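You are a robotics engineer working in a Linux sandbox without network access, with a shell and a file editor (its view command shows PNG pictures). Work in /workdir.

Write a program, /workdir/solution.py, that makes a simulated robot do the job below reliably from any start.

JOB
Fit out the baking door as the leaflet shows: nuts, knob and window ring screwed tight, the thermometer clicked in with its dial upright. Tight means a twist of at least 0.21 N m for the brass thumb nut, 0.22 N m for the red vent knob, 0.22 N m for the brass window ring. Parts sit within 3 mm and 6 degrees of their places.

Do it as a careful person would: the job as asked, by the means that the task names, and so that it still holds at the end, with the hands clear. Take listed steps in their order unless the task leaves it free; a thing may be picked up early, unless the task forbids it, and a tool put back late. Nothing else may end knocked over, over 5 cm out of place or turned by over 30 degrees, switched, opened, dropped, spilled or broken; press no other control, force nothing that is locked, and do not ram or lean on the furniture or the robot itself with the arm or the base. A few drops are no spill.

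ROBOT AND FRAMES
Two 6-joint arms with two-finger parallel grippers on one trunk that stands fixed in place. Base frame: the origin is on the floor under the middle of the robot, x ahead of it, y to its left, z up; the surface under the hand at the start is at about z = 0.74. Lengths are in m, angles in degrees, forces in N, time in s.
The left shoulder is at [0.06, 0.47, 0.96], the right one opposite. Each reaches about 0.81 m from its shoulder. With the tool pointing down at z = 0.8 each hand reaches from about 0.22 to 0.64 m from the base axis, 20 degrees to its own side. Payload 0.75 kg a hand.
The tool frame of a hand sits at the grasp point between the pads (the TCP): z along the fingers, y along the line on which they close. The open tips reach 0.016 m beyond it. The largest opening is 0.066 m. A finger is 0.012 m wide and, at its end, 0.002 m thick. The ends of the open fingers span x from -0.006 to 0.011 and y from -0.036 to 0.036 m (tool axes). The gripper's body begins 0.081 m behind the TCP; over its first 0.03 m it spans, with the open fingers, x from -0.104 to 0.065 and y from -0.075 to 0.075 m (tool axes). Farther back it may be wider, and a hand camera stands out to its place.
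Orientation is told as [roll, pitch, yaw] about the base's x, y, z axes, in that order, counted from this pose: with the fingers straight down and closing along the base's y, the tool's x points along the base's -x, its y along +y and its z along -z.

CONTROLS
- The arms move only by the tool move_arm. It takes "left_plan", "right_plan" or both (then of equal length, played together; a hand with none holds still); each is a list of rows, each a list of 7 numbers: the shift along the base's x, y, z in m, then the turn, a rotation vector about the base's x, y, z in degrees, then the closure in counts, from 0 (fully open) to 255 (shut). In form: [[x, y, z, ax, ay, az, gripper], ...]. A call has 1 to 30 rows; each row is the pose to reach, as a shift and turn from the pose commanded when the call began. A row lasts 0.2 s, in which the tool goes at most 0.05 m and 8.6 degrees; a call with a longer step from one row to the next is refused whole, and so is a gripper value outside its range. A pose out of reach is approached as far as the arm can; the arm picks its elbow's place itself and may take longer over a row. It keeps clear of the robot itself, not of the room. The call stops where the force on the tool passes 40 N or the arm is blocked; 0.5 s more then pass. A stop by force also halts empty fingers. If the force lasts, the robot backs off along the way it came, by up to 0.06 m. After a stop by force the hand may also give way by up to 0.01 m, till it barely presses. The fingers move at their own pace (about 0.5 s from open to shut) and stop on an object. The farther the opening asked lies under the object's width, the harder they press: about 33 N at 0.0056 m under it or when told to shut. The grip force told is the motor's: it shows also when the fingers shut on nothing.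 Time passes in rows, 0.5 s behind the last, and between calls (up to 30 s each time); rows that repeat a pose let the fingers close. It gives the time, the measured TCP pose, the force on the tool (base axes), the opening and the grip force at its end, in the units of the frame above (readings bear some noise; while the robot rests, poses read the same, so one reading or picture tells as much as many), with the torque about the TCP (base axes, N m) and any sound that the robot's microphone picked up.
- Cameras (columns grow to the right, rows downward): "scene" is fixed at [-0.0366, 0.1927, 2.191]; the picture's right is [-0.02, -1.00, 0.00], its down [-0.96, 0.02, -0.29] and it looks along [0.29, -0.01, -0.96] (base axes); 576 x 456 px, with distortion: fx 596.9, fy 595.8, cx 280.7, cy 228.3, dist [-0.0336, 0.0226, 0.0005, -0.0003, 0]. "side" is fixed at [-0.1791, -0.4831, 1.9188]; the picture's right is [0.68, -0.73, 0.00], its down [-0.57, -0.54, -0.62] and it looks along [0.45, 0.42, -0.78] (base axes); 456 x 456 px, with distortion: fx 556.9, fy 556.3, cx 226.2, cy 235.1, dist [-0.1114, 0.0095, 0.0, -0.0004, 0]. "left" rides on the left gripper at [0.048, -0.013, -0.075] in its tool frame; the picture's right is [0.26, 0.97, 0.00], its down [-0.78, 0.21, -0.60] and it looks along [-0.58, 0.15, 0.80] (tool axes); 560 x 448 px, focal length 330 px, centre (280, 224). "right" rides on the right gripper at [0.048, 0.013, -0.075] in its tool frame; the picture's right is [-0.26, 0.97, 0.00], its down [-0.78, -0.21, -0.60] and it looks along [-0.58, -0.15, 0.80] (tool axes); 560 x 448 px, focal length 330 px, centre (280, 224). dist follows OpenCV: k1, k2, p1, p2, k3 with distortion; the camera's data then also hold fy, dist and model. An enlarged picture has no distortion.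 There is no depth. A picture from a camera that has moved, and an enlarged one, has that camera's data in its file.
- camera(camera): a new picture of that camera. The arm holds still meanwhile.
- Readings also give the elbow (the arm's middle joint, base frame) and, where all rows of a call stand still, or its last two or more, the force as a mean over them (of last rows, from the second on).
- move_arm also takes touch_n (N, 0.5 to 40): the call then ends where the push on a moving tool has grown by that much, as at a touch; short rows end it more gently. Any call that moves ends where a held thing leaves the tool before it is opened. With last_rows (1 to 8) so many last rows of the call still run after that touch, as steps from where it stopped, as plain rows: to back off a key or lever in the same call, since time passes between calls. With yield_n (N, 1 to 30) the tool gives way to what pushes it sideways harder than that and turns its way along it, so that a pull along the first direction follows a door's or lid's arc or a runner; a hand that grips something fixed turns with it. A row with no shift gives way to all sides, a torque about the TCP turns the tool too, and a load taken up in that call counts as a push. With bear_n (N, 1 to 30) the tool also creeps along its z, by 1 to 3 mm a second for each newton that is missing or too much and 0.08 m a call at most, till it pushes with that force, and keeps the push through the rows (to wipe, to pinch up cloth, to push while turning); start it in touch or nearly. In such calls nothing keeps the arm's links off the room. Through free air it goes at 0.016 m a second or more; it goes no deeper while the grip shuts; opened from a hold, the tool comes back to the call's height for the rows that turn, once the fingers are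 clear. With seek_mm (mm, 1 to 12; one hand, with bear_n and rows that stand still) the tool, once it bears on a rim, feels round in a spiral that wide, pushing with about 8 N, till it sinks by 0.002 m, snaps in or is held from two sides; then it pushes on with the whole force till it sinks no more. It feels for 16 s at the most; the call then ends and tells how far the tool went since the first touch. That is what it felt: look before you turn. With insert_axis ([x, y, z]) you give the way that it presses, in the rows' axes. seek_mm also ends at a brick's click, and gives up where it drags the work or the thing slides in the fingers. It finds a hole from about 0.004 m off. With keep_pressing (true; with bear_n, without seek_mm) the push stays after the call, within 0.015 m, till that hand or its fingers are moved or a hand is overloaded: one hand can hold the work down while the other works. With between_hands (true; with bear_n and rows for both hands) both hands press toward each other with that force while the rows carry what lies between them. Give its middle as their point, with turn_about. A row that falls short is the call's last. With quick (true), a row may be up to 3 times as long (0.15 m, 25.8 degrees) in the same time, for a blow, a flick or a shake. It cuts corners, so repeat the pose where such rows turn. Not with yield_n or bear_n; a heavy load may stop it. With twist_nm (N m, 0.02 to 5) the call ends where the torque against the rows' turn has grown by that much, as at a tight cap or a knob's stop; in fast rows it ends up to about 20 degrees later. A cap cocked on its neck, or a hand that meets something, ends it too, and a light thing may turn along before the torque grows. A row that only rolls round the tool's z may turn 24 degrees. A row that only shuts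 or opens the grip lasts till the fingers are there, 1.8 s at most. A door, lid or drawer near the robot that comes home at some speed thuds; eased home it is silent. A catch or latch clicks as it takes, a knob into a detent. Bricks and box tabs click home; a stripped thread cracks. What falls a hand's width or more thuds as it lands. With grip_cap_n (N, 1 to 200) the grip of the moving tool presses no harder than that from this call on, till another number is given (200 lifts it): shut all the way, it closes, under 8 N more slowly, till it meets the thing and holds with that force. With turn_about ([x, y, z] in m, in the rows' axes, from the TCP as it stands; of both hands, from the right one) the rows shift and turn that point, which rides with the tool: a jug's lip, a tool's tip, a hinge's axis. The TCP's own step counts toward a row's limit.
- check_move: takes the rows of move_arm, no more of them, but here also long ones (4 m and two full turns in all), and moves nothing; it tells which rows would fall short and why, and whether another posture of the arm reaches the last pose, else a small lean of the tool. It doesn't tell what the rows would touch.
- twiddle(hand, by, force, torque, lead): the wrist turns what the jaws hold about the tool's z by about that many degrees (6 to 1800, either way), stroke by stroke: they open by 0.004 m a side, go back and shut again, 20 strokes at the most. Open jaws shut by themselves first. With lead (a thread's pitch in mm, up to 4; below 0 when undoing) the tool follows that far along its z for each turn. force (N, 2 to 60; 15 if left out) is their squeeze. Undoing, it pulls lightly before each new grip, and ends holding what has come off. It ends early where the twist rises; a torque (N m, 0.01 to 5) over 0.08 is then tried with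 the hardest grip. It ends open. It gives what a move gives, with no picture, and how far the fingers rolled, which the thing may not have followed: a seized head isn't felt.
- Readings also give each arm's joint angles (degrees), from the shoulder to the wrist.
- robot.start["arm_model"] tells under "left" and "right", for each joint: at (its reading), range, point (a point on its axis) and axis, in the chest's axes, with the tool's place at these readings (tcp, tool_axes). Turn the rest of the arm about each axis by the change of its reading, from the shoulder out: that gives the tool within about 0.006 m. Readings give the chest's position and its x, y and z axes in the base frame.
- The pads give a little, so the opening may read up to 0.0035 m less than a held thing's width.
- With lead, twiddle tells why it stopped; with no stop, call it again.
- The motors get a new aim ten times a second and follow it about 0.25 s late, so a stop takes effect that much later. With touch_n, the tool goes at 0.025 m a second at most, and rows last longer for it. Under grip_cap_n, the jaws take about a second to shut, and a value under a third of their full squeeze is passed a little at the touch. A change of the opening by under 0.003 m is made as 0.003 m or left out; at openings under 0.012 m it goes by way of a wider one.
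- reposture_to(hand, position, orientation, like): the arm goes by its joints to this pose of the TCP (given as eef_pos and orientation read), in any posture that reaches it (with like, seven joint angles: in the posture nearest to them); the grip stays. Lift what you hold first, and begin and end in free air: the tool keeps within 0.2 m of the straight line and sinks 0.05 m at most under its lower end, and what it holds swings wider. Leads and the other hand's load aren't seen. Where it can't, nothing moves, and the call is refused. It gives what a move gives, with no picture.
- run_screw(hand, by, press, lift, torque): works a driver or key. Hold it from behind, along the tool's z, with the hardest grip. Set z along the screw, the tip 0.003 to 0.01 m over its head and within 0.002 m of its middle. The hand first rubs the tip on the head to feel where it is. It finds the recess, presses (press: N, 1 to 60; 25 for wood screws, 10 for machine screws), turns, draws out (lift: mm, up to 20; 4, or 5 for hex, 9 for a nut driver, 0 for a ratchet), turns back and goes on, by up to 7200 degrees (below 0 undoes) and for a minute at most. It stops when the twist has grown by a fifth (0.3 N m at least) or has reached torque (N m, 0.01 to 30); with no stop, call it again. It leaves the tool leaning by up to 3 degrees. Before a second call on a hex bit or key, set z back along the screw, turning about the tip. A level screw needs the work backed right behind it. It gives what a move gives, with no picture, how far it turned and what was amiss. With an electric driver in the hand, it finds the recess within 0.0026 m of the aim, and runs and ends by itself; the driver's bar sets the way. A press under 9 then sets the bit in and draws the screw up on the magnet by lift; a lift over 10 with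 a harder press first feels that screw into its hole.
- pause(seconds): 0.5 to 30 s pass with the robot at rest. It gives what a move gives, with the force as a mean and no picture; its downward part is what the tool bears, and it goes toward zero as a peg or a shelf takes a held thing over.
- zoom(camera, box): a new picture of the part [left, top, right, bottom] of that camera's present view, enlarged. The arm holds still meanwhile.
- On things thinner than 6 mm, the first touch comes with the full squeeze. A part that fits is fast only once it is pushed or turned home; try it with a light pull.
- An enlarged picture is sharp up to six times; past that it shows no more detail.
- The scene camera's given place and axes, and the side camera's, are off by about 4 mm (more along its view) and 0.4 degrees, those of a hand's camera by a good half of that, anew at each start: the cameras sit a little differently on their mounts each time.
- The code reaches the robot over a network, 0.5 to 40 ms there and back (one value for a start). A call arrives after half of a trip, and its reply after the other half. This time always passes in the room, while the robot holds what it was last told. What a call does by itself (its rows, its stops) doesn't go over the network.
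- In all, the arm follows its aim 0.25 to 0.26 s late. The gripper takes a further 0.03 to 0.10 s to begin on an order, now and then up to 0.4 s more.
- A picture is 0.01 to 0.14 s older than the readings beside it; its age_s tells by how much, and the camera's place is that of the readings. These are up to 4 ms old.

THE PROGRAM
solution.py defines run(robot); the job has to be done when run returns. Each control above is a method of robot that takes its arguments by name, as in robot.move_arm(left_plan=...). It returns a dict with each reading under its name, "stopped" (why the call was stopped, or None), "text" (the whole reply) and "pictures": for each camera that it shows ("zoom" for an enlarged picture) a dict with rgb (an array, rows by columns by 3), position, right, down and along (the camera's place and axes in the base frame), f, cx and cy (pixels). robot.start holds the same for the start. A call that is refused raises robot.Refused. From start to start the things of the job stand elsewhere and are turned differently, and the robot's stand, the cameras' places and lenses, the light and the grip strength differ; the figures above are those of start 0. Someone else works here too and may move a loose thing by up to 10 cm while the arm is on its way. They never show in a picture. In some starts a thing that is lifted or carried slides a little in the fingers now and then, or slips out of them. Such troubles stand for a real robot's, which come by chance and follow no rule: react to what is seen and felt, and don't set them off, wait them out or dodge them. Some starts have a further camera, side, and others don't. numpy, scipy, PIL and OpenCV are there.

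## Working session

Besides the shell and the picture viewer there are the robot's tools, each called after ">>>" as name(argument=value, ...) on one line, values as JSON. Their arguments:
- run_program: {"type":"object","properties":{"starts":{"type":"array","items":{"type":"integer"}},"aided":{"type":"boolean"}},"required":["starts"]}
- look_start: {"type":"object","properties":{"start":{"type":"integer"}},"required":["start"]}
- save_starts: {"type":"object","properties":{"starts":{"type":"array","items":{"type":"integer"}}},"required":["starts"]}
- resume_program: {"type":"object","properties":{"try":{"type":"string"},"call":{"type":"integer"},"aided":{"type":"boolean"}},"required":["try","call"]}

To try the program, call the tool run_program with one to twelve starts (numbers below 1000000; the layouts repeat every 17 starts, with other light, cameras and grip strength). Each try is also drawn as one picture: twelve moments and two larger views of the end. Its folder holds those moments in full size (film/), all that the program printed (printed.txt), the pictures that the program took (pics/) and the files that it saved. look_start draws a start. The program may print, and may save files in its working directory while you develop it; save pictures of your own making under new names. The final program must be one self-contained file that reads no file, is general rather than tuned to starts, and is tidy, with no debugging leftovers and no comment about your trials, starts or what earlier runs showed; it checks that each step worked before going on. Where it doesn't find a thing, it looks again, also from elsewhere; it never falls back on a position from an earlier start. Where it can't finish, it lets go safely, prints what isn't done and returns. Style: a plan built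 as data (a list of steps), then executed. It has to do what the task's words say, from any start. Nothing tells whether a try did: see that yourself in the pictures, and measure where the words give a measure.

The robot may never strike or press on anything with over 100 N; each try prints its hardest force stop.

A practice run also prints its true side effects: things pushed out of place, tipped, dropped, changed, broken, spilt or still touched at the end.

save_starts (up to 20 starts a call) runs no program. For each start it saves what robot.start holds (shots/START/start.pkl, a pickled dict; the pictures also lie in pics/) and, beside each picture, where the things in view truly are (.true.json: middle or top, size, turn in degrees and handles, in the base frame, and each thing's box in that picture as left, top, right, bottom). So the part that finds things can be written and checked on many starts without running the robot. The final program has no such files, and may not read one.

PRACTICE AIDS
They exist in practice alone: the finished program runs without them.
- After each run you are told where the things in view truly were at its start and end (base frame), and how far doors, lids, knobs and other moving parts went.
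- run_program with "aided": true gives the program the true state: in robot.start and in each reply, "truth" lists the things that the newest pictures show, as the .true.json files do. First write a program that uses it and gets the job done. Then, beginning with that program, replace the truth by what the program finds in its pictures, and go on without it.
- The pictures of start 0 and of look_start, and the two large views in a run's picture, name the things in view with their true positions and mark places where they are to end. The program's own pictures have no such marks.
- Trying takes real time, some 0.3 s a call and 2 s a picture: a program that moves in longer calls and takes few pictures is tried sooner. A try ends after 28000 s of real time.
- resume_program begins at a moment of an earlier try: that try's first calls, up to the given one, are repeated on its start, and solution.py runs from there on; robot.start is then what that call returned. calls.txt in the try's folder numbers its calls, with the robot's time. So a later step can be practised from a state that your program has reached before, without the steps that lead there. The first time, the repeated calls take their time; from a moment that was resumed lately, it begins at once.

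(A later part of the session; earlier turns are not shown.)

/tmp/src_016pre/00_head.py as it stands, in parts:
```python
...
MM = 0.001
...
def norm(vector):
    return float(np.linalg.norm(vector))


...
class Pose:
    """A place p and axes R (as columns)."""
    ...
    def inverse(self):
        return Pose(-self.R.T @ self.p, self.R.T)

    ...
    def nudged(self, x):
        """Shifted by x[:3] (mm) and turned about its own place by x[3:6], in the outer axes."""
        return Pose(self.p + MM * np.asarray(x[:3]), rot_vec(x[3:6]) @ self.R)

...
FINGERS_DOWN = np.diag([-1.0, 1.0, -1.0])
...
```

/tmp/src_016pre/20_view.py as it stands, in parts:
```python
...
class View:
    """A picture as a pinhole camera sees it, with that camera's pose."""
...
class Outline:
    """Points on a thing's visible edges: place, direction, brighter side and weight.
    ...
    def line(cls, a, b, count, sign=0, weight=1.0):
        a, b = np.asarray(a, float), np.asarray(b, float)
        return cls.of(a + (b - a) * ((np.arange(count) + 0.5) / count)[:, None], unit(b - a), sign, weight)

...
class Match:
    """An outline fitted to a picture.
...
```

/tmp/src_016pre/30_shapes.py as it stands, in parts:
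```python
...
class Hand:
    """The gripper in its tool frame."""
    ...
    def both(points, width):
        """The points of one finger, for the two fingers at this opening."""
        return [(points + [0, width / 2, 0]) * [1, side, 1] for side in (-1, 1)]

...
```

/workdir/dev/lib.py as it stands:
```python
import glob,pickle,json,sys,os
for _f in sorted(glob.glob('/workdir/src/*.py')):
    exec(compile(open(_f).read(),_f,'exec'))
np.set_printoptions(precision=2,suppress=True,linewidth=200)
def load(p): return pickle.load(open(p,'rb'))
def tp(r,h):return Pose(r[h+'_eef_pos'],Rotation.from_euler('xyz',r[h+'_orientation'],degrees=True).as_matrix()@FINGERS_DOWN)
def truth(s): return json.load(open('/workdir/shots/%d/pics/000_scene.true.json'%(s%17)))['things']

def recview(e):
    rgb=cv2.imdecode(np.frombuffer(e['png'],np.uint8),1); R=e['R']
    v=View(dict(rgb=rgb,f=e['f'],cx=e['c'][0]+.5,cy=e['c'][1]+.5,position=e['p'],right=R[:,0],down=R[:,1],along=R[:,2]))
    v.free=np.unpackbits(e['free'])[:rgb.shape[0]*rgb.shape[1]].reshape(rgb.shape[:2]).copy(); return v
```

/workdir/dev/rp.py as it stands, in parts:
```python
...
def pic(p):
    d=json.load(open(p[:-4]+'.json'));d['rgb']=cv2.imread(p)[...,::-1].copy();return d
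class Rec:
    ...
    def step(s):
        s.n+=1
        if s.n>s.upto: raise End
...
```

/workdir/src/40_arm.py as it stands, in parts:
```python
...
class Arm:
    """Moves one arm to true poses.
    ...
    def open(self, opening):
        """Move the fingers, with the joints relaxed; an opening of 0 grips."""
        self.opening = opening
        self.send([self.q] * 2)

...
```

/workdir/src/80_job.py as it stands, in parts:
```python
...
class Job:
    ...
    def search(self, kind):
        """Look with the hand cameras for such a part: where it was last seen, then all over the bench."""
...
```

View /tmp/m1.png

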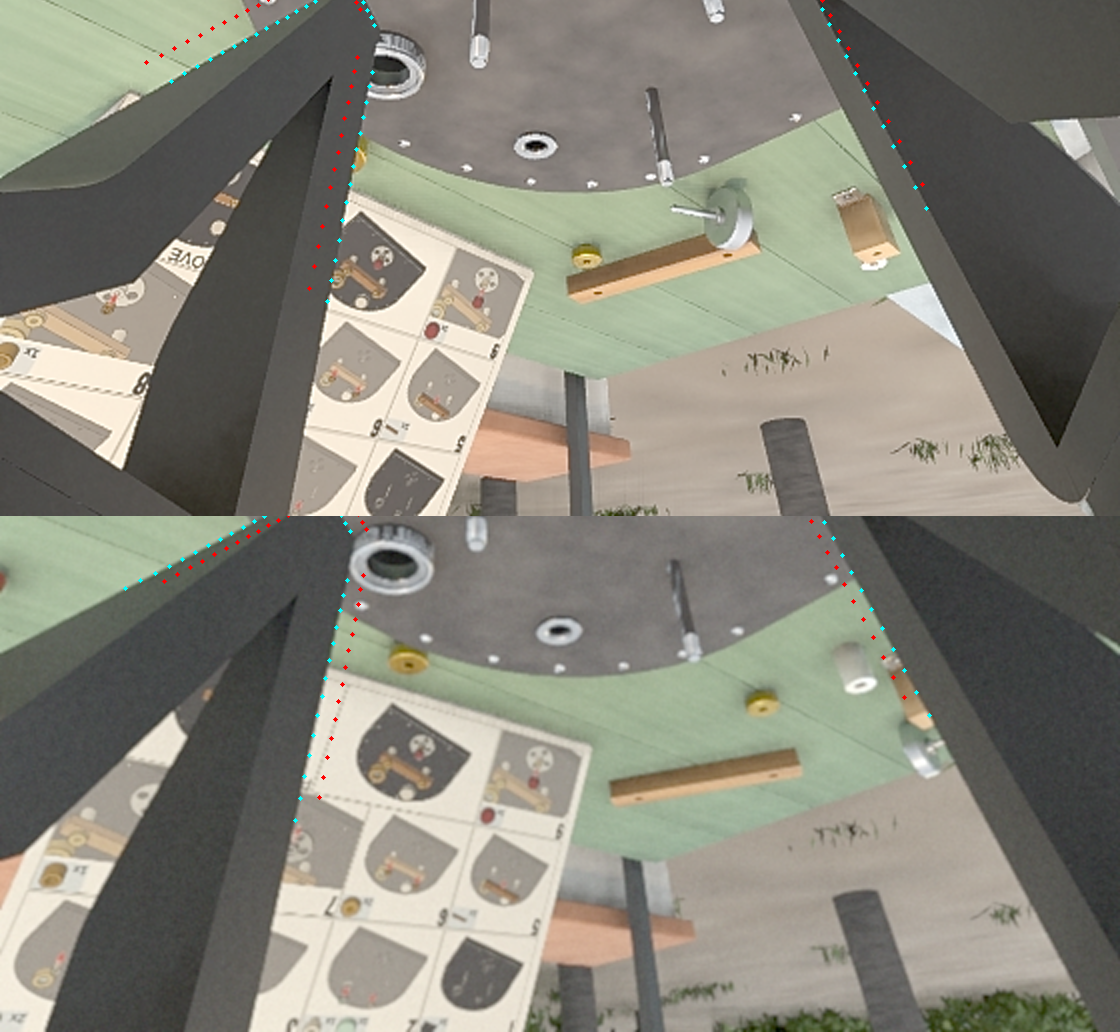

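```bash
cd /workdir; export OMP_NUM_THREADS=1; cat > dev/k3.py <<'E'
exec(open('/workdir/dev/k1.py').read().split("if __name__")[0])
import itertools,time
def outline(width,sg):
    o=Outline()
    for a,b,count in Hand.EDGES:
        for side,(s,e) in zip((-1,1),Hand.both(np.array([a,b])*MM,width)): o+=Outline.line(s+.12*(e-s),e-.12*(e-s),count,sg*side)
    return o
for run in sorted(glob.glob('/workdir/runs/01[56]*')):
  for side in('left','right'):
    P=sorted(glob.glob(run+'/pics/*_%s.png'%side))[:8];P0=pic(P[0]);P=[pic(p) for p in P[2:]]
    R=Rec(os.path.basename(run),9);a=R.raw[1+(side=='right')][2]
    told=Pose(a['position'],Rotation.from_euler('xyz',a['orientation'],degrees=True).as_matrix()@FINGERS_DOWN).inverse()@View(P0).told
    pl=lambda x:told.nudged(x).inverse()
    old=Match(View(P[0]),Hand.outline(.066),pl,Arm.MOUNT_SIGMA,(16,10,5,3,2),faint=5)
    s='%s %s old %s %.2f'%(run[-2:],side[0],old.x[:3].round(1),old.share)
    for f in (np.mean,):
        v=View(dict(P[0],rgb=f([p['rgb'] for p in P],0).astype(np.uint8)))
        for sg in ((1,-1) if run.endswith('34') else (SG,)):
            ms=[Match(v,outline(.066,sg),pl,Arm.MOUNT_SIGMA,(16,10,5,3,2),start=[*st,0,0,0],faint=5) for st in [(0,0,0)]+list(itertools.product((-3,3),repeat=3))]
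            b=max(ms,key=lambda m:m.share-m.scatter);s+=' | %s %.2f sc %.2f agree %d first %s'%(b.x[:3].round(1),b.share,b.scatter,sum(norm(m.x[:3]-b.x[:3])<.5 for m in ms),norm(ms[0].x[:3]-b.x[:3])<.5)
            if run.endswith('34') and b.share>.85: SG=sg
    print(s,flush=True)
print(SG)
E
python3 dev/k3.py
```

```text
34 l old [-0.5 -2.4 -0.9] 0.98 | [-0.5  0.7 -0.4] 0.18 sc 0.34 agree 1 first False | [-0.6 -2.4 -0.8] 1.00 sc 0.13 agree 4 first True
34 r old [-2.7 -1.2  2.9] 0.94 | [ 3.2  0.2 -0.5] 0.08 sc 0.26 agree 2 first False | [-2.8 -1.2  3. ] 1.00 sc 0.10 agree 4 first True
38 l old [ 0.2 -0.1 -2.8] 1.00 | [ 0.2 -0.1 -2.9] 1.00 sc 0.12 agree 6 first True
38 r old [-1.8 -1.1  0. ] 0.98 | [-1.8 -1.   0. ] 1.00 sc 0.11 agree 6 first True
40 l old [-1.8  0.8  1.7] 0.97 | [-1.8  0.8  1.7] 1.00 sc 0.15 agree 8 first True
40 r old [-0.9 -0.6 -1.1] 0.98 | [-0.9 -0.5 -1. ] 1.00 sc 0.12 agree 6 first True
42 l old [-0.9  1.6  5.3] 0.98 | [-0.9  1.6  5.3] 1.00 sc 0.08 agree 7 first True
42 r old [ 1.8 -0.4 -0.4] 0.95 | [ 1.8 -0.4 -0.3] 1.00 sc 0.17 agree 6 first True
43 l old [-2.3 -1.5  0.8] 1.00 | [-2.3 -1.5  0.7] 1.00 sc 0.12 agree 4 first True
43 r old [ 1.8  0.  -3.1] 0.98 | [ 1.8  0.  -3. ] 1.00 sc 0.15 agree 5 first True
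44 l old [-3.2 -1.4  4.4] 0.98 | [-3.2 -1.5  4.4] 1.00 sc 0.19 agree 4 first True
44 r old [1.2 1.7 0.4] 0.98 | [1.2 1.7 0.5] 1.00 sc 0.17 agree 4 first True
45 l old [ 0.7  0.1 -3.7] 0.95 | [ 0.7  0.1 -3.6] 1.00 sc 0.13 agree 6 first True
45 r old [-0.3 -0.1  3.3] 1.00 | [-0.3 -0.1  3.3] 1.00 sc 0.14 agree 6 first True
46 l old [-1.9  1.8  0.4] 1.00 | [-1.9  1.8  0.5] 1.00 sc 0.11 agree 7 first True
46 r old [ 4.2  1.2 -3. ] 0.98 | [ 4.2  1.2 -3. ] 1.00 sc 0.10 agree 3 first True
47 l old [ 1.2 -1.8 -1.4] 0.98 | [ 1.2 -1.8 -1.3] 1.00 sc 0.11 agree 5 first True
47 r old [-0.7 -1.5  6.4] 1.00 | [-0.7 -1.5  6.4] 1.00 sc 0.10 agree 5 first True
48 l old [ 0.4  0.1 -2.3] 0.97 | [ 0.4  0.1 -2.2] 1.00 sc 0.16 agree 6 first True
48 r old [-1.4  0.3  4.6] 0.88 | [ 0.5  3.4 -2.2] 1.00 sc 0.11 agree 4 first False
50 l old [-0.4  0.2  1.3] 0.98 | [-0.4  0.2  1.3] 1.00 sc 0.11 agree 8 first True
50 r old [-1.1  1.6 -0.9] 1.00 | [-1.1  1.6 -0.8] 1.00 sc 0.14 agree 6 first True
54 l old [-3.2  1.6  4.2] 0.98 | [-3.2  1.6  4.2] 1.00 sc 0.14 agree 3 first True
54 r old [-0.4 -1.2 -1.5] 0.97 | [-0.4 -1.2 -1.5] 1.00 sc 0.11 agree 6 first True
51 l old [ 0.8  2.2 -1.3] 0.98 | [ 0.8  2.2 -1.3] 1.00 sc 0.11 agree 6 first True
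51 r old [-1.7  0.9  2.4] 0.98 | [-1.8  1.   2.4] 1.00 sc 0.15 agree 4 first True
53 l old [1.2 0.5 0.9] 1.00 | [1.2 0.5 0.9] 1.00 sc 0.09 agree 6 first True
53 r old [-2.   0.1  3.5] 1.00 | [-2.   0.1  3.5] 1.00 sc 0.10 agree 5 first True
55 l old [-1.   0.6  0.6] 0.98 | [-1.   0.6  0.6] 1.00 sc 0.13 agree 9 first True
55 r old [ 3.8 -1.1  0.1] 0.86 | [ 6.   2.1 -7.4] 1.00 sc 0.09 agree 2 first False
57 l old [-2.3 -0.2  2.4] 0.95 | [-2.3 -0.2  2.4] 1.00 sc 0.14 agree 5 first True
57 r old [ 2.3 -1.2  0.9] 0.97 | [ 2.3 -1.3  1. ] 1.00 sc 0.13 agree 5 first True
58 l old [ 0.1  1.  -2. ] 0.98 | [ 0.  1. -2.] 1.00 sc 0.11 agree 7 first True
58 r old [-0.6 -1.1  0.6] 0.98 | [-0.7 -1.   0.8] 1.00 sc 0.17 agree 8 first True
61 l old [-0.2 -0.6  1.3] 0.97 | [-0.3 -0.6  1.3] 1.00 sc 0.09 agree 7 first True
61 r old [-3.2  0.   5.5] 0.98 | [-3.3  0.1  5.5] 1.00 sc 0.15 agree 5 first True
62 l old [ 0.8 -2.   1.6] 1.00 | [ 0.8 -2.   1.6] 1.00 sc 0.14 agree 5 first True
62 r old [ 1.3  0.6 -3.4] 1.00 | [ 1.3  0.6 -3.3] 1.00 sc 0.09 agree 6 first True
63 l old [-0.5 -1.5  0.1] 0.98 | [-0.6 -1.5  0.1] 1.00 sc 0.11 agree 7 first True
63 r old [ 0.  -1.4  0.3] 0.98 | [-0.  -1.4  0.4] 1.00 sc 0.13 agree 7 first True
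64 l old [ 2.1  2.6 -0.6] 1.00 | [ 2.   2.5 -0.5] 1.00 sc 0.11 agree 5 first True
64 r old [-0.8 -1.8  1.4] 1.00 | [-0.8 -1.8  1.4] 1.00 sc 0.09 agree 5 first True
65 l old [ 1.6  0.4 -1.9] 1.00 | [ 1.5  0.4 -1.8] 1.00 sc 0.11 agree 4 first True
65 r old [-0.4  1.2 -1.7] 1.00 | [-0.4  1.2 -1.7] 1.00 sc 0.18 agree 6 first True
66 l old [ 0.6 -1.1 -1.1] 1.00 | [ 0.6 -1.2 -1.1] 1.00 sc 0.11 agree 7 first True
66 r old [-4.7 -0.5  2.6] 1.00 | [-4.7 -0.5  2.6] 1.00 sc 0.09 agree 4 first False
71 l old [-0.3 -1.1  1.1] 0.97 | [-0.3 -1.1  1.2] 1.00 sc 0.09 agree 6 first True
71 r old [-0.5  0.7  1.1] 0.98 | [-0.5  0.6  1.1] 1.00 sc 0.10 agree 5 first True
-1
```

```bash
cd /workdir; cat > dev/tw.py <<'E'
import glob,re,sys
for f in sorted(glob.glob('runs/%s_*/dev.txt'%sys.argv[1])):
    seq=[];name=None;head=''
    for l in list(open(f))+['] =====']:
        b=l.split('] ',1)[-1].strip()
        if b.startswith('====='):
            if seq: print(f.split('/')[1][9:],name,head,'n%d'%len([s for s in seq if s!='|']),'g%d'%seq.count('|'),'sum',last,' '.join(seq[-int(sys.argv[2]):]))
            seq=[];name=b[12:].split(' real')[0]
        if b.startswith('turning'): head=b[8:]
        m=re.match(r'twist_by (\S+) (\S+) at (\S+) sum (\S+) twist (\S+) raw (\S+) lead (\S+) off \[\s*(\S+)',b)
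        if m: last=m[4];seq.append('%s%.0f%s'%(m[1]+':' if int(m[1])>7 else '',100*float(m[5]),'(%.0f)'%float(m[8]) if abs(float(m[8]))>1.5 else ''))
        if b.startswith('grip_at') and seq: seq.append('|')
E
python3 dev/tw.py 016 16; python3 - <<'E'
import glob,re
for f in sorted(glob.glob('/workdir/runs/016_*/dev.txt')):
    g=[float(m[1]) for m in re.finditer(r'open 0 w \S+ (\S+)',open(f).read())];print(f[-10:-8],'grip',round(sum(g)/max(len(g),1),1),end='; ')
E
```

```text
51 vent knob 0 left 95 0 300 n75 g7 sum 2164 0 1 -1 1 -1 1 2 4 6 3 7 14 23 28 37 39
53 vent knob 0 left 90 0 300 n77 g7 sum 2166 5 7 5 5 8 7 5 6 8 13 16 18 24 35 41 40
57 vent knob 0 left 95 0 300 n80 g7 sum 2189 1 7 8 7 2 -0 6 7 10 15 15 19 27 29 40 47
58 left thumb nut 0 left 100 0 300 n38 g7 sum 2177 5 5 6 5 3 9 7 10 7 8 10 16 20 31 40 55
58 right thumb nut 0 right 200 0 300 n38 g7 sum 2176 11 4 6 10 0 8 6 10 8 11 11 14 26 29 37 35
58 vent knob 0 right 215 0 300 n13 g6 sum 1899 150:3 150:4 | 150:9 150:7 | 150:5 150:5 | 150:9 150:4 | 150:9 150:0 | 107:9
61 vent knob 0 left 90 0 300 n77 g7 sum 2168 1 1 4 4 5 4 4 6 3 10 10 21 28 33 42(-2) 44(-2)
62 window ring 0 left 305 42 25 n89 g45 sum 1106 2 | -6 -10 3 -2 10 26 25 32(-2) | 3 21 40 50 73
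63 left thumb nut 0 left 110 0 300 n35 g7 sum 2164 7 7 3 2 6 1 3 7 5 4 10 12 22 29 33 48
63 right thumb nut 0 left 100 0 300 n37 g7 sum 2178 5 5 5 3 3 6 4 8 5 4 8 9 16 24 40 43
63 vent knob 0 left 95 0 300 n17 g6 sum 1917 150:9 | 150:8 150:13 | 150:7 149:8 | 150:7 150:4 | 109:5 5 3 8 4
64 vent knob 0 right 210 0 300 n78 g7 sum 2176 7 5 4 9 8 8 6 8 8 10 15 17 24 34 40 46
65 vent knob 0 left 100 0 300 n81 g7 sum 2177 10 8 8 12 11 5 10 11 5 14 16 24 26 34 42 47
66 window ring 0 left 305 42 35 n79 g31 sum 1087 12 29 30(2) | -9 -6 12 -2 1 8 9 9 33 42 50 60
71 left thumb nut 0 left 105 0 300 n39 g7 sum 2183 10 6 11 7 11 9 9 9 9(-2) 12(-2) 12(-2) 15(-2) 20(-2) 26(-2) 40(-2) 45(-2)
71 right thumb nut 0 left 95 0 300 n38 g7 sum 2182 6 5 6 6 8 6 4 7 9 9 12 13 21 28 33 46
71 vent knob 0 left 90 0 300 n12 g5 sum 1794 150:5 | 150:7 150:4 | 150:5 150:5 | 150:10 150:4(-2) | 150:8(2) 150:6 | 150:7(2) 150:2
51 grip 28.1; 53 grip 33.0; 55 grip 0.0; 57 grip 33.0; 58 grip 32.9; 61 grip 28.1; 62 grip 33.0; 63 grip 33.0; 64 grip 33.0; 65 grip 33.0; 66 grip 33.1; 71 grip 33.0; 
```

```bash
cd /workdir; cat > dev/ev.py <<'E'
import glob,re,sys
for f in sorted(glob.glob('runs/%s_*/dev.txt'%sys.argv[1])):
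    out=[];step=None
    for l in open(f):
        b=l.split('] ',1)[-1].strip()
        if b.startswith('====='): step=b[6:].split(' real')[0];out.append([step.replace('fit ','').replace(' 0',''),[]])
        elif not out: continue
        elif b.startswith('take'): m=re.match(r'take (.*?) (left|right) (\S+) (\S+) (\S+) .*tilt (\d+)',b);out[-1][1].append(m[2][0]+m[4]+('t'+m[6] if int(m[6])>20 else ''))
        elif b.startswith('lowered'): out[-1][1].append('L%.0f'%float(b.split()[1]))
        elif b.startswith('seated') and step.startswith('fit'): out[-1][1].append('h%.0f'%float(b.split()[-1]) if 'True' in b else 'h?')
        elif b.startswith('look_again'): out[-1][1].append('AGAIN')
        elif b.startswith('search'): out[-1][1].append('SEARCH')
        elif b.startswith('TROUBLE'): out[-1][1].append('!!'+b[8:50])
        elif 'heard' in b: out[-1][1].append(re.search(r"heard: ([^']*)",b)[1])
        elif b.startswith('locate sight_loose') and float(re.search(r'share (\S+)',b)[1])<.6: out[-1][1].append('sh'+re.search(r'share (\S+)',b)[1])
        elif b.startswith('door') and ('False' in b or max(abs(float(x)) for x in re.findall(r'-?\d+\.\d*',b)[:3])>2) and 'calib' not in step: out[-1][1].append('DOOR'+b.split()[2][0]+'%.0f'%max(abs(float(x)) for x in re.findall(r'-?\d+\.\d*',b)[:3]))
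    print(f.split('/')[1][9:],'; '.join(s.split()[-1]+' '+' '.join(e) for s,e in out if e))
E
python3 dev/ev.py 016
```

```text
51 bush r8 L-0 l0 L-0 h-0; thermometer l90t64 L-1 l48t90 L17 h21; thermometer snap; disc l16 L-0 h-1; collar r40 sh0.59 L-0 h1; knob r40 L8 h9
53 disc r0 L-1 h-0; collar r0 L-1 h-1; knob r32 L8 h9; bush r0 L-0 l16 L0 h-2; thermometer l32t64 sh0.39 sh0.46 L46 L24 h23; thermometer snap
55 disc r16 !!the fingers did not get round the vent dis; 1 r16 !!the fingers did not get round the vent dis; 2 r16 !!the fingers did not get round the vent dis; 3 r16 !!the fingers did not get round the vent dis; 4 r16 !!the fingers did not get round the vent dis; 5 r16 !!the fingers did not get round the vent dis
57 bush l32 L2 h-0; thermometer l48t90 sh0.59 L24 h26; thermometer snap; disc r16 L0 h-0; collar r16 L-0 h-0; knob r16 L8 h9
58 spacer l0 L-0 h-0; spacer l24 L-0 h-0; bar l8 L-0 h1; nut l0 L8 h9; nut l24 L7 h8; disc r0 L-1 h-0; collar r-16 L-1 h-2; knob r0 L10 h9
61 disc r0 L-2 h-1; collar r0 L-1 h-2; knob r36 L8 h9; bush r0 L0 l8 L-0 h0; thermometer l56t90 L28 h27; thermometer snap
62 glass r44 L0 h? h-1; bush r32 L0 l16 L2 h1; ring r0 L0 l44 L7 h? h? h? h?; thermometer l16 L24 h? h22; thermometer !!the left arm stopped in row 4 (left hand):; 1 !!the left arm stopped in row 5 (left hand):; 2 !!the thermometer did not click in ['click']; 3 !!the left arm stopped in row 4 (left hand):; 4 snap
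63 spacer l0 sh0.04 sh0.02 sh0.12 sh0.13 sh0.17 AGAIN l0 L0 h1; spacer l0 L0 h1; bar l0 L0 h0; nut l0 L8 h8; nut l24 L8 h8; disc r16 L-1 h-1; collar r16 L-1 h-1; knob r16 L9 h9
64 disc r16 L0 h0; collar r0 L-0 h-1; knob r0 L9 h9; bush r16 L-0 l8 L1 h? h-1; thermometer l90t90 sh0.57 L0 l40t90 L26 h27; thermometer snap
65 bush r0 L0 l0 L1 h1; thermometer l56t90 L21 h21; thermometer snap; disc l32 L1 h0; collar r32 L0 h-0; knob r32 L8 h9
66 glass r24 L-0 h-0; bush r0 L0 l16 L0 h1; ring r32 L7 h7; thermometer l90t90 L-0 l44t90 L27 h27; thermometer snap
71 spacer l-8 L0 h1; spacer l56 L-0 h-0; bar l0 L-0 h1; nut l0 L8 h9; nut l16 L7 h9; disc r8 L-1 h-0; collar r16 L-0 h? h2; knob r16 L8 h9
```

```bash
cd /workdir; ls; ls src dev; wc -l src/*; cat src/00_head.py src/10_chain.py src/20_view.py
```

```text
dev
pics
plans
runs
shots
solution.py
src
start0
dev:
a1.py
a2.out
a2.py
a3.py
a4.py
a5.py
a6.py
a7.py
a8.py
b1.py
b2.py
base0.py
build.py
c1.py
c2.py
c3.py
c4.py
c5.py
c6.py
e1.py
e2.py
e3.py
e4.py
e5.py
ed.py
ev.py
f1.py
f2.py
f3.py
f4.py
fake.py
g.py
h0.py
h1.py
h2.py
hooks.py
k1.py
k2.py
k3.py
lib.py
mont.py
ov.py
pnp.pkl
rp.py
scenes.pkl
show.py
t1.py
t2.py
tw.py

src:
00_head.py
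10_chain.py
20_view.py
30_shapes.py
35_kinds.py
40_arm.py
50_scan.py
60_room.py
70_hands.py
80_job.py
90_plan.py
  124 src/00_head.py
   70 src/10_chain.py
  256 src/20_view.py
  161 src/30_shapes.py
   66 src/35_kinds.py
  255 src/40_arm.py
  159 src/50_scan.py
  213 src/60_room.py
  256 src/70_hands.py
  369 src/80_job.py
   79 src/90_plan.py
 2008 total
"""Fit out the baking door as its leaflet shows.

Places are kept in the base frame as it is pinned to the door: the fixed camera finds the door and
the loose parts, each arm is then calibrated against the door through its hand camera, and every
grasp and every fit is aimed and checked by matching the parts' outlines to that camera's pictures.
Lengths are in metres, angles in degrees.
"""
from copy import copy
from dataclasses import dataclass, replace

import cv2
import numpy as np
from scipy.optimize import least_squares, linear_sum_assignment
from scipy.spatial.transform import Rotation

MM = 0.001
UP = np.array([0.0, 0.0, 1.0])


class Trouble(Exception):
    """A step did not come out as it should; it may be tried again."""


class Stopped(Trouble):
    """A move ended early."""


# ---------------------------------------------------------------------------------- geometry

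def rot_x(angle):
    c, s = np.cos(np.radians(angle)), np.sin(np.radians(angle))
    return np.array([[1, 0, 0], [0, c, -s], [0, s, c]])


def rot_y(angle):
    c, s = np.cos(np.radians(angle)), np.sin(np.radians(angle))
    return np.array([[c, 0, s], [0, 1, 0], [-s, 0, c]])


def rot_z(angle):
    c, s = np.cos(np.radians(angle)), np.sin(np.radians(angle))
    return np.array([[c, -s, 0], [s, c, 0], [0, 0, 1]])


def rot_vec(vector):
    return cv2.Rodrigues(np.radians(np.asarray(vector, float)))[0]


def turn_of(matrix):
    return Rotation.from_matrix(matrix).as_rotvec(degrees=True)


def norm(vector):
    return float(np.linalg.norm(vector))


def unit(vector):
    return np.asarray(vector, float) / norm(vector)


def wrap(angle, period=360):
    return (angle + period / 2) % period - period / 2


def heading(vector):
    return float(np.degrees(np.arctan2(vector[1], vector[0])))


def angle_between(a, b):
    return float(np.degrees(np.arccos(np.clip(unit(a) @ unit(b), -1, 1))))


class Pose:
    """A place p and axes R (as columns)."""

    def __init__(self, p=(0, 0, 0), R=None):
        self.p = np.array(p, float)
        self.R = np.eye(3) if R is None else np.array(R, float)

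    def __matmul__(self, other):
        return Pose(self.p + self.R @ other.p, self.R @ other.R)

    def inverse(self):
        return Pose(-self.R.T @ self.p, self.R.T)

    def apply(self, points):
        return np.asarray(points, float) @ self.R.T + self.p

    def local(self, points):
        return (np.asarray(points, float) - self.p) @ self.R

    def shifted(self, shift):
        return Pose(self.p + shift, self.R)

    def raised(self, height):
        return Pose(self.p + height * UP, self.R)

    def nudged(self, x):
        """Shifted by x[:3] (mm) and turned about its own place by x[3:6], in the outer axes."""
        return Pose(self.p + MM * np.asarray(x[:3]), rot_vec(x[3:6]) @ self.R)

    def turned_about(self, point, turn):
        return Pose(point + turn @ (self.p - point), turn @ self.R)

    def offset_from(self, other):
        """The x for which other.nudged(x) is this pose."""
        return np.r_[(self.p - other.p) / MM, turn_of(self.R @ other.R.T)]

    @property
    def yaw(self):
        return heading(self.R[:, 0])

    @property
    def tilt(self):
        return angle_between(self.R[:, 2], UP)


FINGERS_DOWN = np.diag([-1.0, 1.0, -1.0])


def tool_axes(yaw, lean=0):
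    """The hand faces yaw; with lean its fingers point forward as well as down."""
    return rot_z(yaw) @ rot_y(-lean) @ FINGERS_DOWN



# ---------------------------------------------------------------------------------- the arms' geometry

JOINT_LOW = np.array([-150, -70, 33, -148, 8, -166])
JOINT_HIGH = np.array([150, 69.3, 160, 148, 116, 166])


def levers(q):
    """How far the upper arm, the forearm and the hand stand out from upright, from -1 to 1."""
    upper, fore, pitch, roll = np.radians([q[1] + 11.3, q[1] + q[2], q[4], q[3]])
    return np.sin(upper), np.sin(fore), np.sin(pitch) * np.cos(fore) + np.cos(pitch) * np.cos(roll) * np.sin(fore)


class Chain:
    """An arm's kinematics, as read or, with errors, as it truly stands.

    The errors are: six joint offsets, the base's shift and tilt, two link lengths (mm) and the
    sag of shoulder, elbow and wrist.
    """
    SIGMA = np.array([2, 2, 2, 4, 4, 4, 8, 8, 8, 0.5, 0.5, 1.5, 1.5, 0.5, 0.5, 0.5])
    HAND = 0.1997

    def __init__(self, shoulder, errors=np.zeros(len(SIGMA))):
        self.shoulder, self.offsets, self.sags = shoulder, errors[:6], errors[13:16]
        self.base = Pose(shoulder).nudged(np.r_[errors[6:11], 0])
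        self.upper = np.array([0.06, 0, 0.3 + errors[11] * MM])
        self.fore = 0.3 + errors[12] * MM

    def slack(self, q):
        """True minus read joint angles."""
        upper, fore, hand = levers(q)
        shoulder, elbow, wrist = self.sags * [1.2 * upper + 0.7 * fore - 1.4, fore - 0.8, hand]
        return self.offsets + [0, shoulder, elbow, 0, wrist, 0]

    def links(self, q):
        """The elbow, the wrist and the tool's pose at these joint readings."""
        q = q + self.slack(q)
        R = self.base.R @ rot_z(q[0]) @ rot_y(q[1])
        elbow = self.base.p + R @ self.upper
        R = R @ rot_y(q[2])
        wrist = elbow + self.fore * R[:, 2]
        R = R @ rot_z(q[3]) @ rot_y(q[4]) @ rot_z(q[5])
        return elbow, wrist, Pose(wrist + self.HAND * R[:, 2], R)

    def tool(self, q):
        return self.links(q)[2]

    def joints(self, tool):
        """The joint readings at which the tool has this pose, or None beyond the arm's length."""
        wrist = self.base.local(tool.p - self.HAND * tool.R[:, 2])
        upper, crank = norm(self.upper), np.arctan2(self.upper[0], self.upper[2])
        cosine = (wrist @ wrist - upper ** 2 - self.fore ** 2) / (2 * upper * self.fore)
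        if abs(cosine) > 1:
            return None
        bend = np.arccos(cosine)
        pitch = (np.arctan2(norm(wrist[:2]), wrist[2])
                 - np.arctan2(self.fore * np.sin(bend), upper + self.fore * cosine))
        q = np.array([heading(wrist), np.degrees(pitch - crank), np.degrees(bend + crank), 0, 0, 0])
        M = (self.base.R @ rot_z(q[0]) @ rot_y(q[1] + q[2])).T @ tool.R
        q[3:] = np.degrees([np.arctan2(M[1, 2], M[0, 2]), np.arccos(np.clip(M[2, 2], -1, 1)),
                            np.arctan2(M[2, 1], -M[2, 0])])
        return wrap(q - self.slack(q - self.offsets))

    def leeway(self, tool):
        """By how many degrees the nearest joint stays off its limit; below 0 if out of reach."""
        q = self.joints(tool)
        if q is None:
            return -99.0
        return float(min((q - JOINT_LOW).min(), (JOINT_HIGH - q).min(), JOINT_HIGH[1] - q[1] - self.slack(q)[1]))

# ---------------------------------------------------------------------------------- pictures

class View:
    """A picture as a pinhole camera sees it, with that camera's pose."""

    def __init__(self, picture, pose=None):
        rgb = np.ascontiguousarray(picture["rgb"])
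        self.f = float(picture["f"])
        self.centre = np.array([picture["cx"], picture["cy"]], float)
        if picture.get("dist") is not None:
            cx, cy = self.centre
            lens = np.array([[self.f, 0, cx], [0, picture.get("fy", self.f), cy], [0, 0, 1]])
            plain = np.array([[self.f, 0, cx], [0, self.f, cy], [0, 0, 1]])
            rgb = cv2.undistort(rgb, lens, np.array(picture["dist"], float), None, plain)
        self.centre -= 0.5
        self.rgb = rgb
        self.smooth = cv2.GaussianBlur(rgb.astype(np.float32), (0, 0), 0.7)
        self.size = np.array(rgb.shape[1::-1])
        axes = np.column_stack([picture["right"], picture["down"], picture["along"]])
        self.told = Pose(picture["position"], Rotation.from_matrix(axes).as_matrix())
        self.pose = pose or self.told
        self.free = np.ones(rgb.shape[:2], np.uint8)

    def pixels(self, local):
        return self.centre + self.f * local[..., :2] / np.maximum(local[..., 2:], 1e-3)

    def project(self, points):
        return self.pixels(self.pose.local(points))

    def ray(self, pixel):
        return self.pose.R @ unit(np.r_[(np.asarray(pixel) - self.centre) / self.f, 1])

    def on_level(self, pixel, height):
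        ray = self.ray(pixel)
        return self.pose.p + ray * (height - self.pose.p[2]) / ray[2]

    def cover(self, points, margin=0):
        """Mark what lies behind the convex body with these corners as hidden."""
        hull = cv2.convexHull(np.clip(self.project(points), -9000, 9000).astype(np.int32))
        cv2.fillConvexPoly(self.free, hull, 0)
        if margin:
            cv2.polylines(self.free, [hull], True, 0, 2 * int(margin))

    def shows(self, pixels, border=3):
        inside = ((pixels >= border) & (pixels < self.size - 1 - border)).all(-1)
        at = np.clip(np.round(pixels), 0, self.size - 1).astype(int)
        return inside & (self.free[at[..., 1], at[..., 0]] > 0)

    def colours(self, pixels):
        grid = np.asarray(pixels, np.float32).reshape(-1, pixels.shape[-2], 2)
        found = cv2.remap(self.smooth, grid, None, cv2.INTER_LINEAR, borderMode=cv2.BORDER_REPLICATE)
        return found.reshape(*pixels.shape[:-1], 3)

    def edges(self, pixels, normals, reach, signs):
        """How far along each normal the likeliest edge lies, and its contrast.

        A sign of 1 asks for an edge that is brighter against the normal, -1 for the opposite.
        """
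        step = 0.5 if reach <= 8 else 1.0
        lag = int(round(1 / step))
        along = np.arange(-reach - 2, reach + 2.01, step)
        line = pixels[:, None] + along[:, None] * normals[:, None]
        side = 1.5 * np.c_[-normals[:, 1], normals[:, 0]][:, None]
        profile = (self.colours(line - side) + self.colours(line) + self.colours(line + side)) / 3
        change = profile[:, :-2 * lag] - profile[:, 2 * lag:]
        along = along[lag:-lag]
        contrast = np.linalg.norm(change, axis=2)
        contrast[change.sum(2) * signs[:, None] < 0] = 0
        inner = contrast[:, 1:-1]
        peak = (inner >= contrast[:, :-2]) & (inner > contrast[:, 2:]) & self.shows(line[:, lag + 1:-lag - 1], 1)
        merit = peak * np.sqrt(inner) * np.exp(-0.5 * (along[1:-1] / (0.8 * reach)) ** 2)
        best = merit.argmax(1) + 1
        rows = np.arange(len(pixels))
        a, b, c = (contrast[rows, best + k] for k in (-1, 0, 1))
        offset = along[best] + step * np.clip(0.5 * (a - c) / np.minimum(a - 2 * b + c, -1e-6), -0.5, 0.5)
        return offset, np.where(merit.max(1) > 0, b, 0)


class Outline:
    """Points on a thing's visible edges: place, direction, brighter side and weight.

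    Seen in a picture, sign 1 means brighter on the left of the direction.
    """

    def __init__(self, rows=None):
        self.rows = np.zeros((0, 8)) if rows is None else rows

    @classmethod
    def of(cls, points, tangents, sign=0, weight=1.0):
        points = np.atleast_2d(points)
        ones = np.ones(len(points))
        return cls(np.c_[points, np.broadcast_to(tangents, points.shape), sign * ones, weight * ones])

    @classmethod
    def circle(cls, centre, radius, count, sign=0, weight=1.0):
        """A level circle; seen from above, sign 1 means brighter inside."""
        angles = np.arange(count) * 2 * np.pi / count
        c, s = np.cos(angles), np.sin(angles)
        return cls.of(np.asarray(centre) + radius * np.c_[c, s, 0 * c], np.c_[-s, c, 0 * c], sign, weight)

    @classmethod
    def line(cls, a, b, count, sign=0, weight=1.0):
        a, b = np.asarray(a, float), np.asarray(b, float)
        return cls.of(a + (b - a) * ((np.arange(count) + 0.5) / count)[:, None], unit(b - a), sign, weight)

    @classmethod
    def sides(cls, eye, centre, radius, low, high, count, sign=0, weight=1.0):
        """The two silhouette lines of an upright cylinder; sign 1 means a brighter cylinder."""
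        toward = np.asarray(eye[:2]) - centre[:2]
        if norm(toward) < 1.2 * radius:
            return cls()
        spread = np.degrees(np.arccos(radius / norm(toward)))
        left, right = (np.r_[centre[:2], 0] + radius * rot_z(heading(toward) + s * spread)[:, 0] for s in (-1, 1))
        return (cls.line(right + low * UP, right + high * UP, count, sign, weight)
                + cls.line(left + high * UP, left + low * UP, count, sign, weight))

    def __add__(self, other):
        return Outline(np.vstack([self.rows, other.rows]))

    def __len__(self):
        return len(self.rows)

    def only(self, mask):
        return Outline(self.rows[mask])

    @property
    def points(self):
        return self.rows[:, :3]


class Match:
    """An outline fitted to a picture.

    place(x) gives the pose of the outline's frame as the camera sees it; sigma is how far each
    x may plausibly stray from 0.
    """

    def __init__(self, view, outline, place, sigma, reaches, start=None, faint=7.0):
        self.view, self.place = view, place
        sigma = np.asarray(sigma, float)
        self.x = np.zeros(len(sigma)) if start is None else np.array(start, float)
        self.information = np.zeros((len(sigma), len(sigma)))
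        self.rows, self.count, self.share, self.scatter = [], 0, 0.0, 9.0
        for reach in reaches:
            rows = outline.rows[view.shows(self.pixels(outline.points, self.x))]
            if len(rows) < 6:
                return
            points = rows[:, :3]
            pixels = self.pixels(points, self.x)
            ahead = self.pixels(points + 1e-4 * rows[:, 3:6], self.x) - pixels
            normals = np.c_[-ahead[:, 1], ahead[:, 0]] / (np.linalg.norm(ahead, axis=1, keepdims=True) + 1e-12)
            offset, contrast = view.edges(pixels, normals, reach, rows[:, 6])
            seen = (pixels * normals).sum(1) + offset
            trust = rows[:, 7] * np.clip(contrast / (3 * faint), 0, 1) * (contrast > faint)
            slopes = np.column_stack([
                ((self.pixels(points, self.x + 0.01 * e) - pixels) * normals).sum(1) / 0.01
                for e in np.eye(len(sigma))])
            for scale in np.maximum(reach * np.array([1.0, 0.5, 0.3, 0.2]), 0.5):
                miss = seen - (self.pixels(points, self.x) * normals).sum(1)
                weight = trust / (1 + (miss / scale) ** 2) ** 2
                self.information = slopes.T @ (weight[:, None] * slopes)
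                self.x += np.linalg.solve(self.information + np.diag(sigma ** -2.0),
                                          slopes.T @ (weight * miss) - self.x / sigma ** 2)
            miss = np.abs(seen - (self.pixels(points, self.x) * normals).sum(1))
            self.good = (trust > 0) & (miss < max(1.2, 0.3 * reach))
            self.rows, self.miss = rows, miss
            self.count = int(self.good.sum())
            self.share = float(rows[self.good, 7].sum() / rows[:, 7].sum())
            self.scatter = float(np.sqrt(np.mean(miss[self.good] ** 2))) if self.count else 9.0

    def pixels(self, points, x):
        return self.view.pixels(self.place(x).apply(points))

    def covariance(self, mm, degrees):
        """How unsure a fitted pose is, given this much doubt beyond what the picture leaves."""
        return np.linalg.inv(self.information / 2 + 1e-3 * np.eye(6)) + np.diag([mm ** 2] * 3 + [degrees ** 2] * 3)


def turned_onto_spots(view, points):
    """The camera's pose, turned so that these points fall on small bright spots in a dark field."""
    grey = cv2.GaussianBlur(view.rgb.min(2).astype(np.float32), (0, 0), 1)
    bright = (grey > 1.4 * cv2.morphologyEx(grey, cv2.MORPH_OPEN, np.ones((21, 21))) + 16).astype(np.uint8)
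    green = view.smooth[..., 1] > 1.12 * view.smooth[..., 0] + 2
    _, _, stats, centres = cv2.connectedComponentsWithStats(bright * view.free)
    empty = np.ones(grey.shape, np.uint8)
    for (x, y, w, h, area), (u, v) in zip(stats[1:], centres[1:]):
        around = np.s_[max(y - 3, 0):y + h + 3, max(x - 3, 0):x + w + 3]
        if 6 < area < 330 and max(w, h) < 2.2 * min(w, h) and green[around].mean() < 0.3:
            empty[int(v + 0.5), int(u + 0.5)] = 0
    nearness = np.exp(-0.5 * (cv2.distanceTransform(empty, cv2.DIST_L2, 3) / 7) ** 2)
    turns = np.mgrid[-11:11.1:0.8, -11:11.1:0.8, -9:9.1:1.5].reshape(3, -1).T
    axes = view.pose.R @ Rotation.from_rotvec(turns, degrees=True).as_matrix()
    pixels = view.pixels((points - view.pose.p) @ axes)
    at = np.clip(np.round(pixels), 0, view.size - 1).astype(int)
    return Pose(view.pose.p, axes[(nearness[at[..., 1], at[..., 0]] * view.shows(pixels)).sum(1).argmax()])


def grid(reach, step, axes):
    """Shifts up to a reach along each of these axes, within a ball."""
    line = np.arange(-int(reach / step), int(reach / step) + 1) * step
    shifts = np.stack(np.meshgrid(*[line] * len(axes)), -1).reshape(-1, len(axes))
    return shifts[np.linalg.norm(shifts, axis=1) <= reach + 1e-9] @ np.array(axes, float)


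class Search:
    """Scores outlines against a picture's edges, forgiving misses of about blur pixels."""

    def __init__(self, view, blur):
        self.view, self.scale = view, min(1.0, 1.2 / blur)
        small = cv2.resize(view.smooth, None, fx=self.scale, fy=self.scale, interpolation=cv2.INTER_AREA)
        small = np.log(small + 25)
        gx, gy = (cv2.Sobel(small, -1, dx, 1 - dx, scale=1 / 8) for dx in (1, 0))
        strength = np.hypot(np.linalg.norm(gx, axis=2), np.linalg.norm(gy, axis=2)) + 1e-6
        self.maps = []
        for angle in np.radians(np.arange(0, 180, 15)):
            across = np.linalg.norm(gx * np.cos(angle) + gy * np.sin(angle), axis=2) / strength
            self.maps.append(cv2.GaussianBlur(across ** 8 * strength ** 2 / (strength ** 2 + 0.04 ** 2), (0, 0), 0.6))
        self.maps = np.array(self.maps)

    def scores(self, shape, pose, shifts):
        outline = shape.outline(pose.local(self.view.pose.p))
        points = pose.apply(outline.points)
        ahead = self.view.project(pose.apply(outline.points + 1e-4 * outline.rows[:, 3:6])) - self.view.project(points)
        bins = np.round(np.degrees(np.arctan2(ahead[:, 0], -ahead[:, 1])) / 15).astype(int) % 12
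        pixels = self.view.project(points + shifts[:, None])
        shown = self.view.shows(pixels)
        at = np.clip((pixels + 0.5) * self.scale, 0, np.array(self.maps.shape[:0:-1]) - 1).astype(int)
        found = (self.maps[bins, at[..., 1], at[..., 0]] * shown).sum(1)
        return found / np.maximum(shown.sum(1), 0.5 * len(points))


def refine(view, shape, pose, sigma, slack, frame=np.eye(3)):
    """Fit a shape that is within slack (m) of this pose; sigma is in the axes of frame, about the shape's middle."""
    pivot = Pose(pose.apply(shape.height / 2 * UP), frame)
    inner, seen_from = pivot.inverse() @ pose, view.pose.inverse() @ pivot
    reach = max(slack * view.f / seen_from.p[2], 2.5)
    sigma = np.asarray(sigma) * min(seen_from.p[2] / view.f / (0.4 * MM), 1)
    x = np.zeros(6)
    for reaches in ((reach, 0.7 * reach), (max(0.45 * reach, 2.5), max(0.3 * reach, 2), 2)):
        outline = shape.outline((pivot @ Pose().nudged(x) @ inner).local(view.pose.p))
        match = Match(view, outline, lambda x: seen_from @ Pose().nudged(x) @ inner, sigma, reaches, x, faint=4)
        x = match.x
    return pivot @ Pose().nudged(x) @ inner, match


def locate(view, shape, guesses, shifts, step, sigma, frame=np.eye(3), tries=3):
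    """The pose among the shifted guesses at which the shape fits the picture best, and that fit."""
    search = Search(view, step * view.f / view.pose.local(guesses[0].p)[2])
    found = []
    for guess in guesses:
        scores = search.scores(shape, guess, shifts)
        found.append((scores.max(), guess.shifted(shifts[scores.argmax()])))
    found.sort(key=lambda item: -item[0])
    fits = [refine(view, shape, pose, sigma, 1.2 * step, frame) for _, pose in found[:tries]]
    return max(fits, key=lambda fit: fit[1].share * min(fit[1].count, 40))
```

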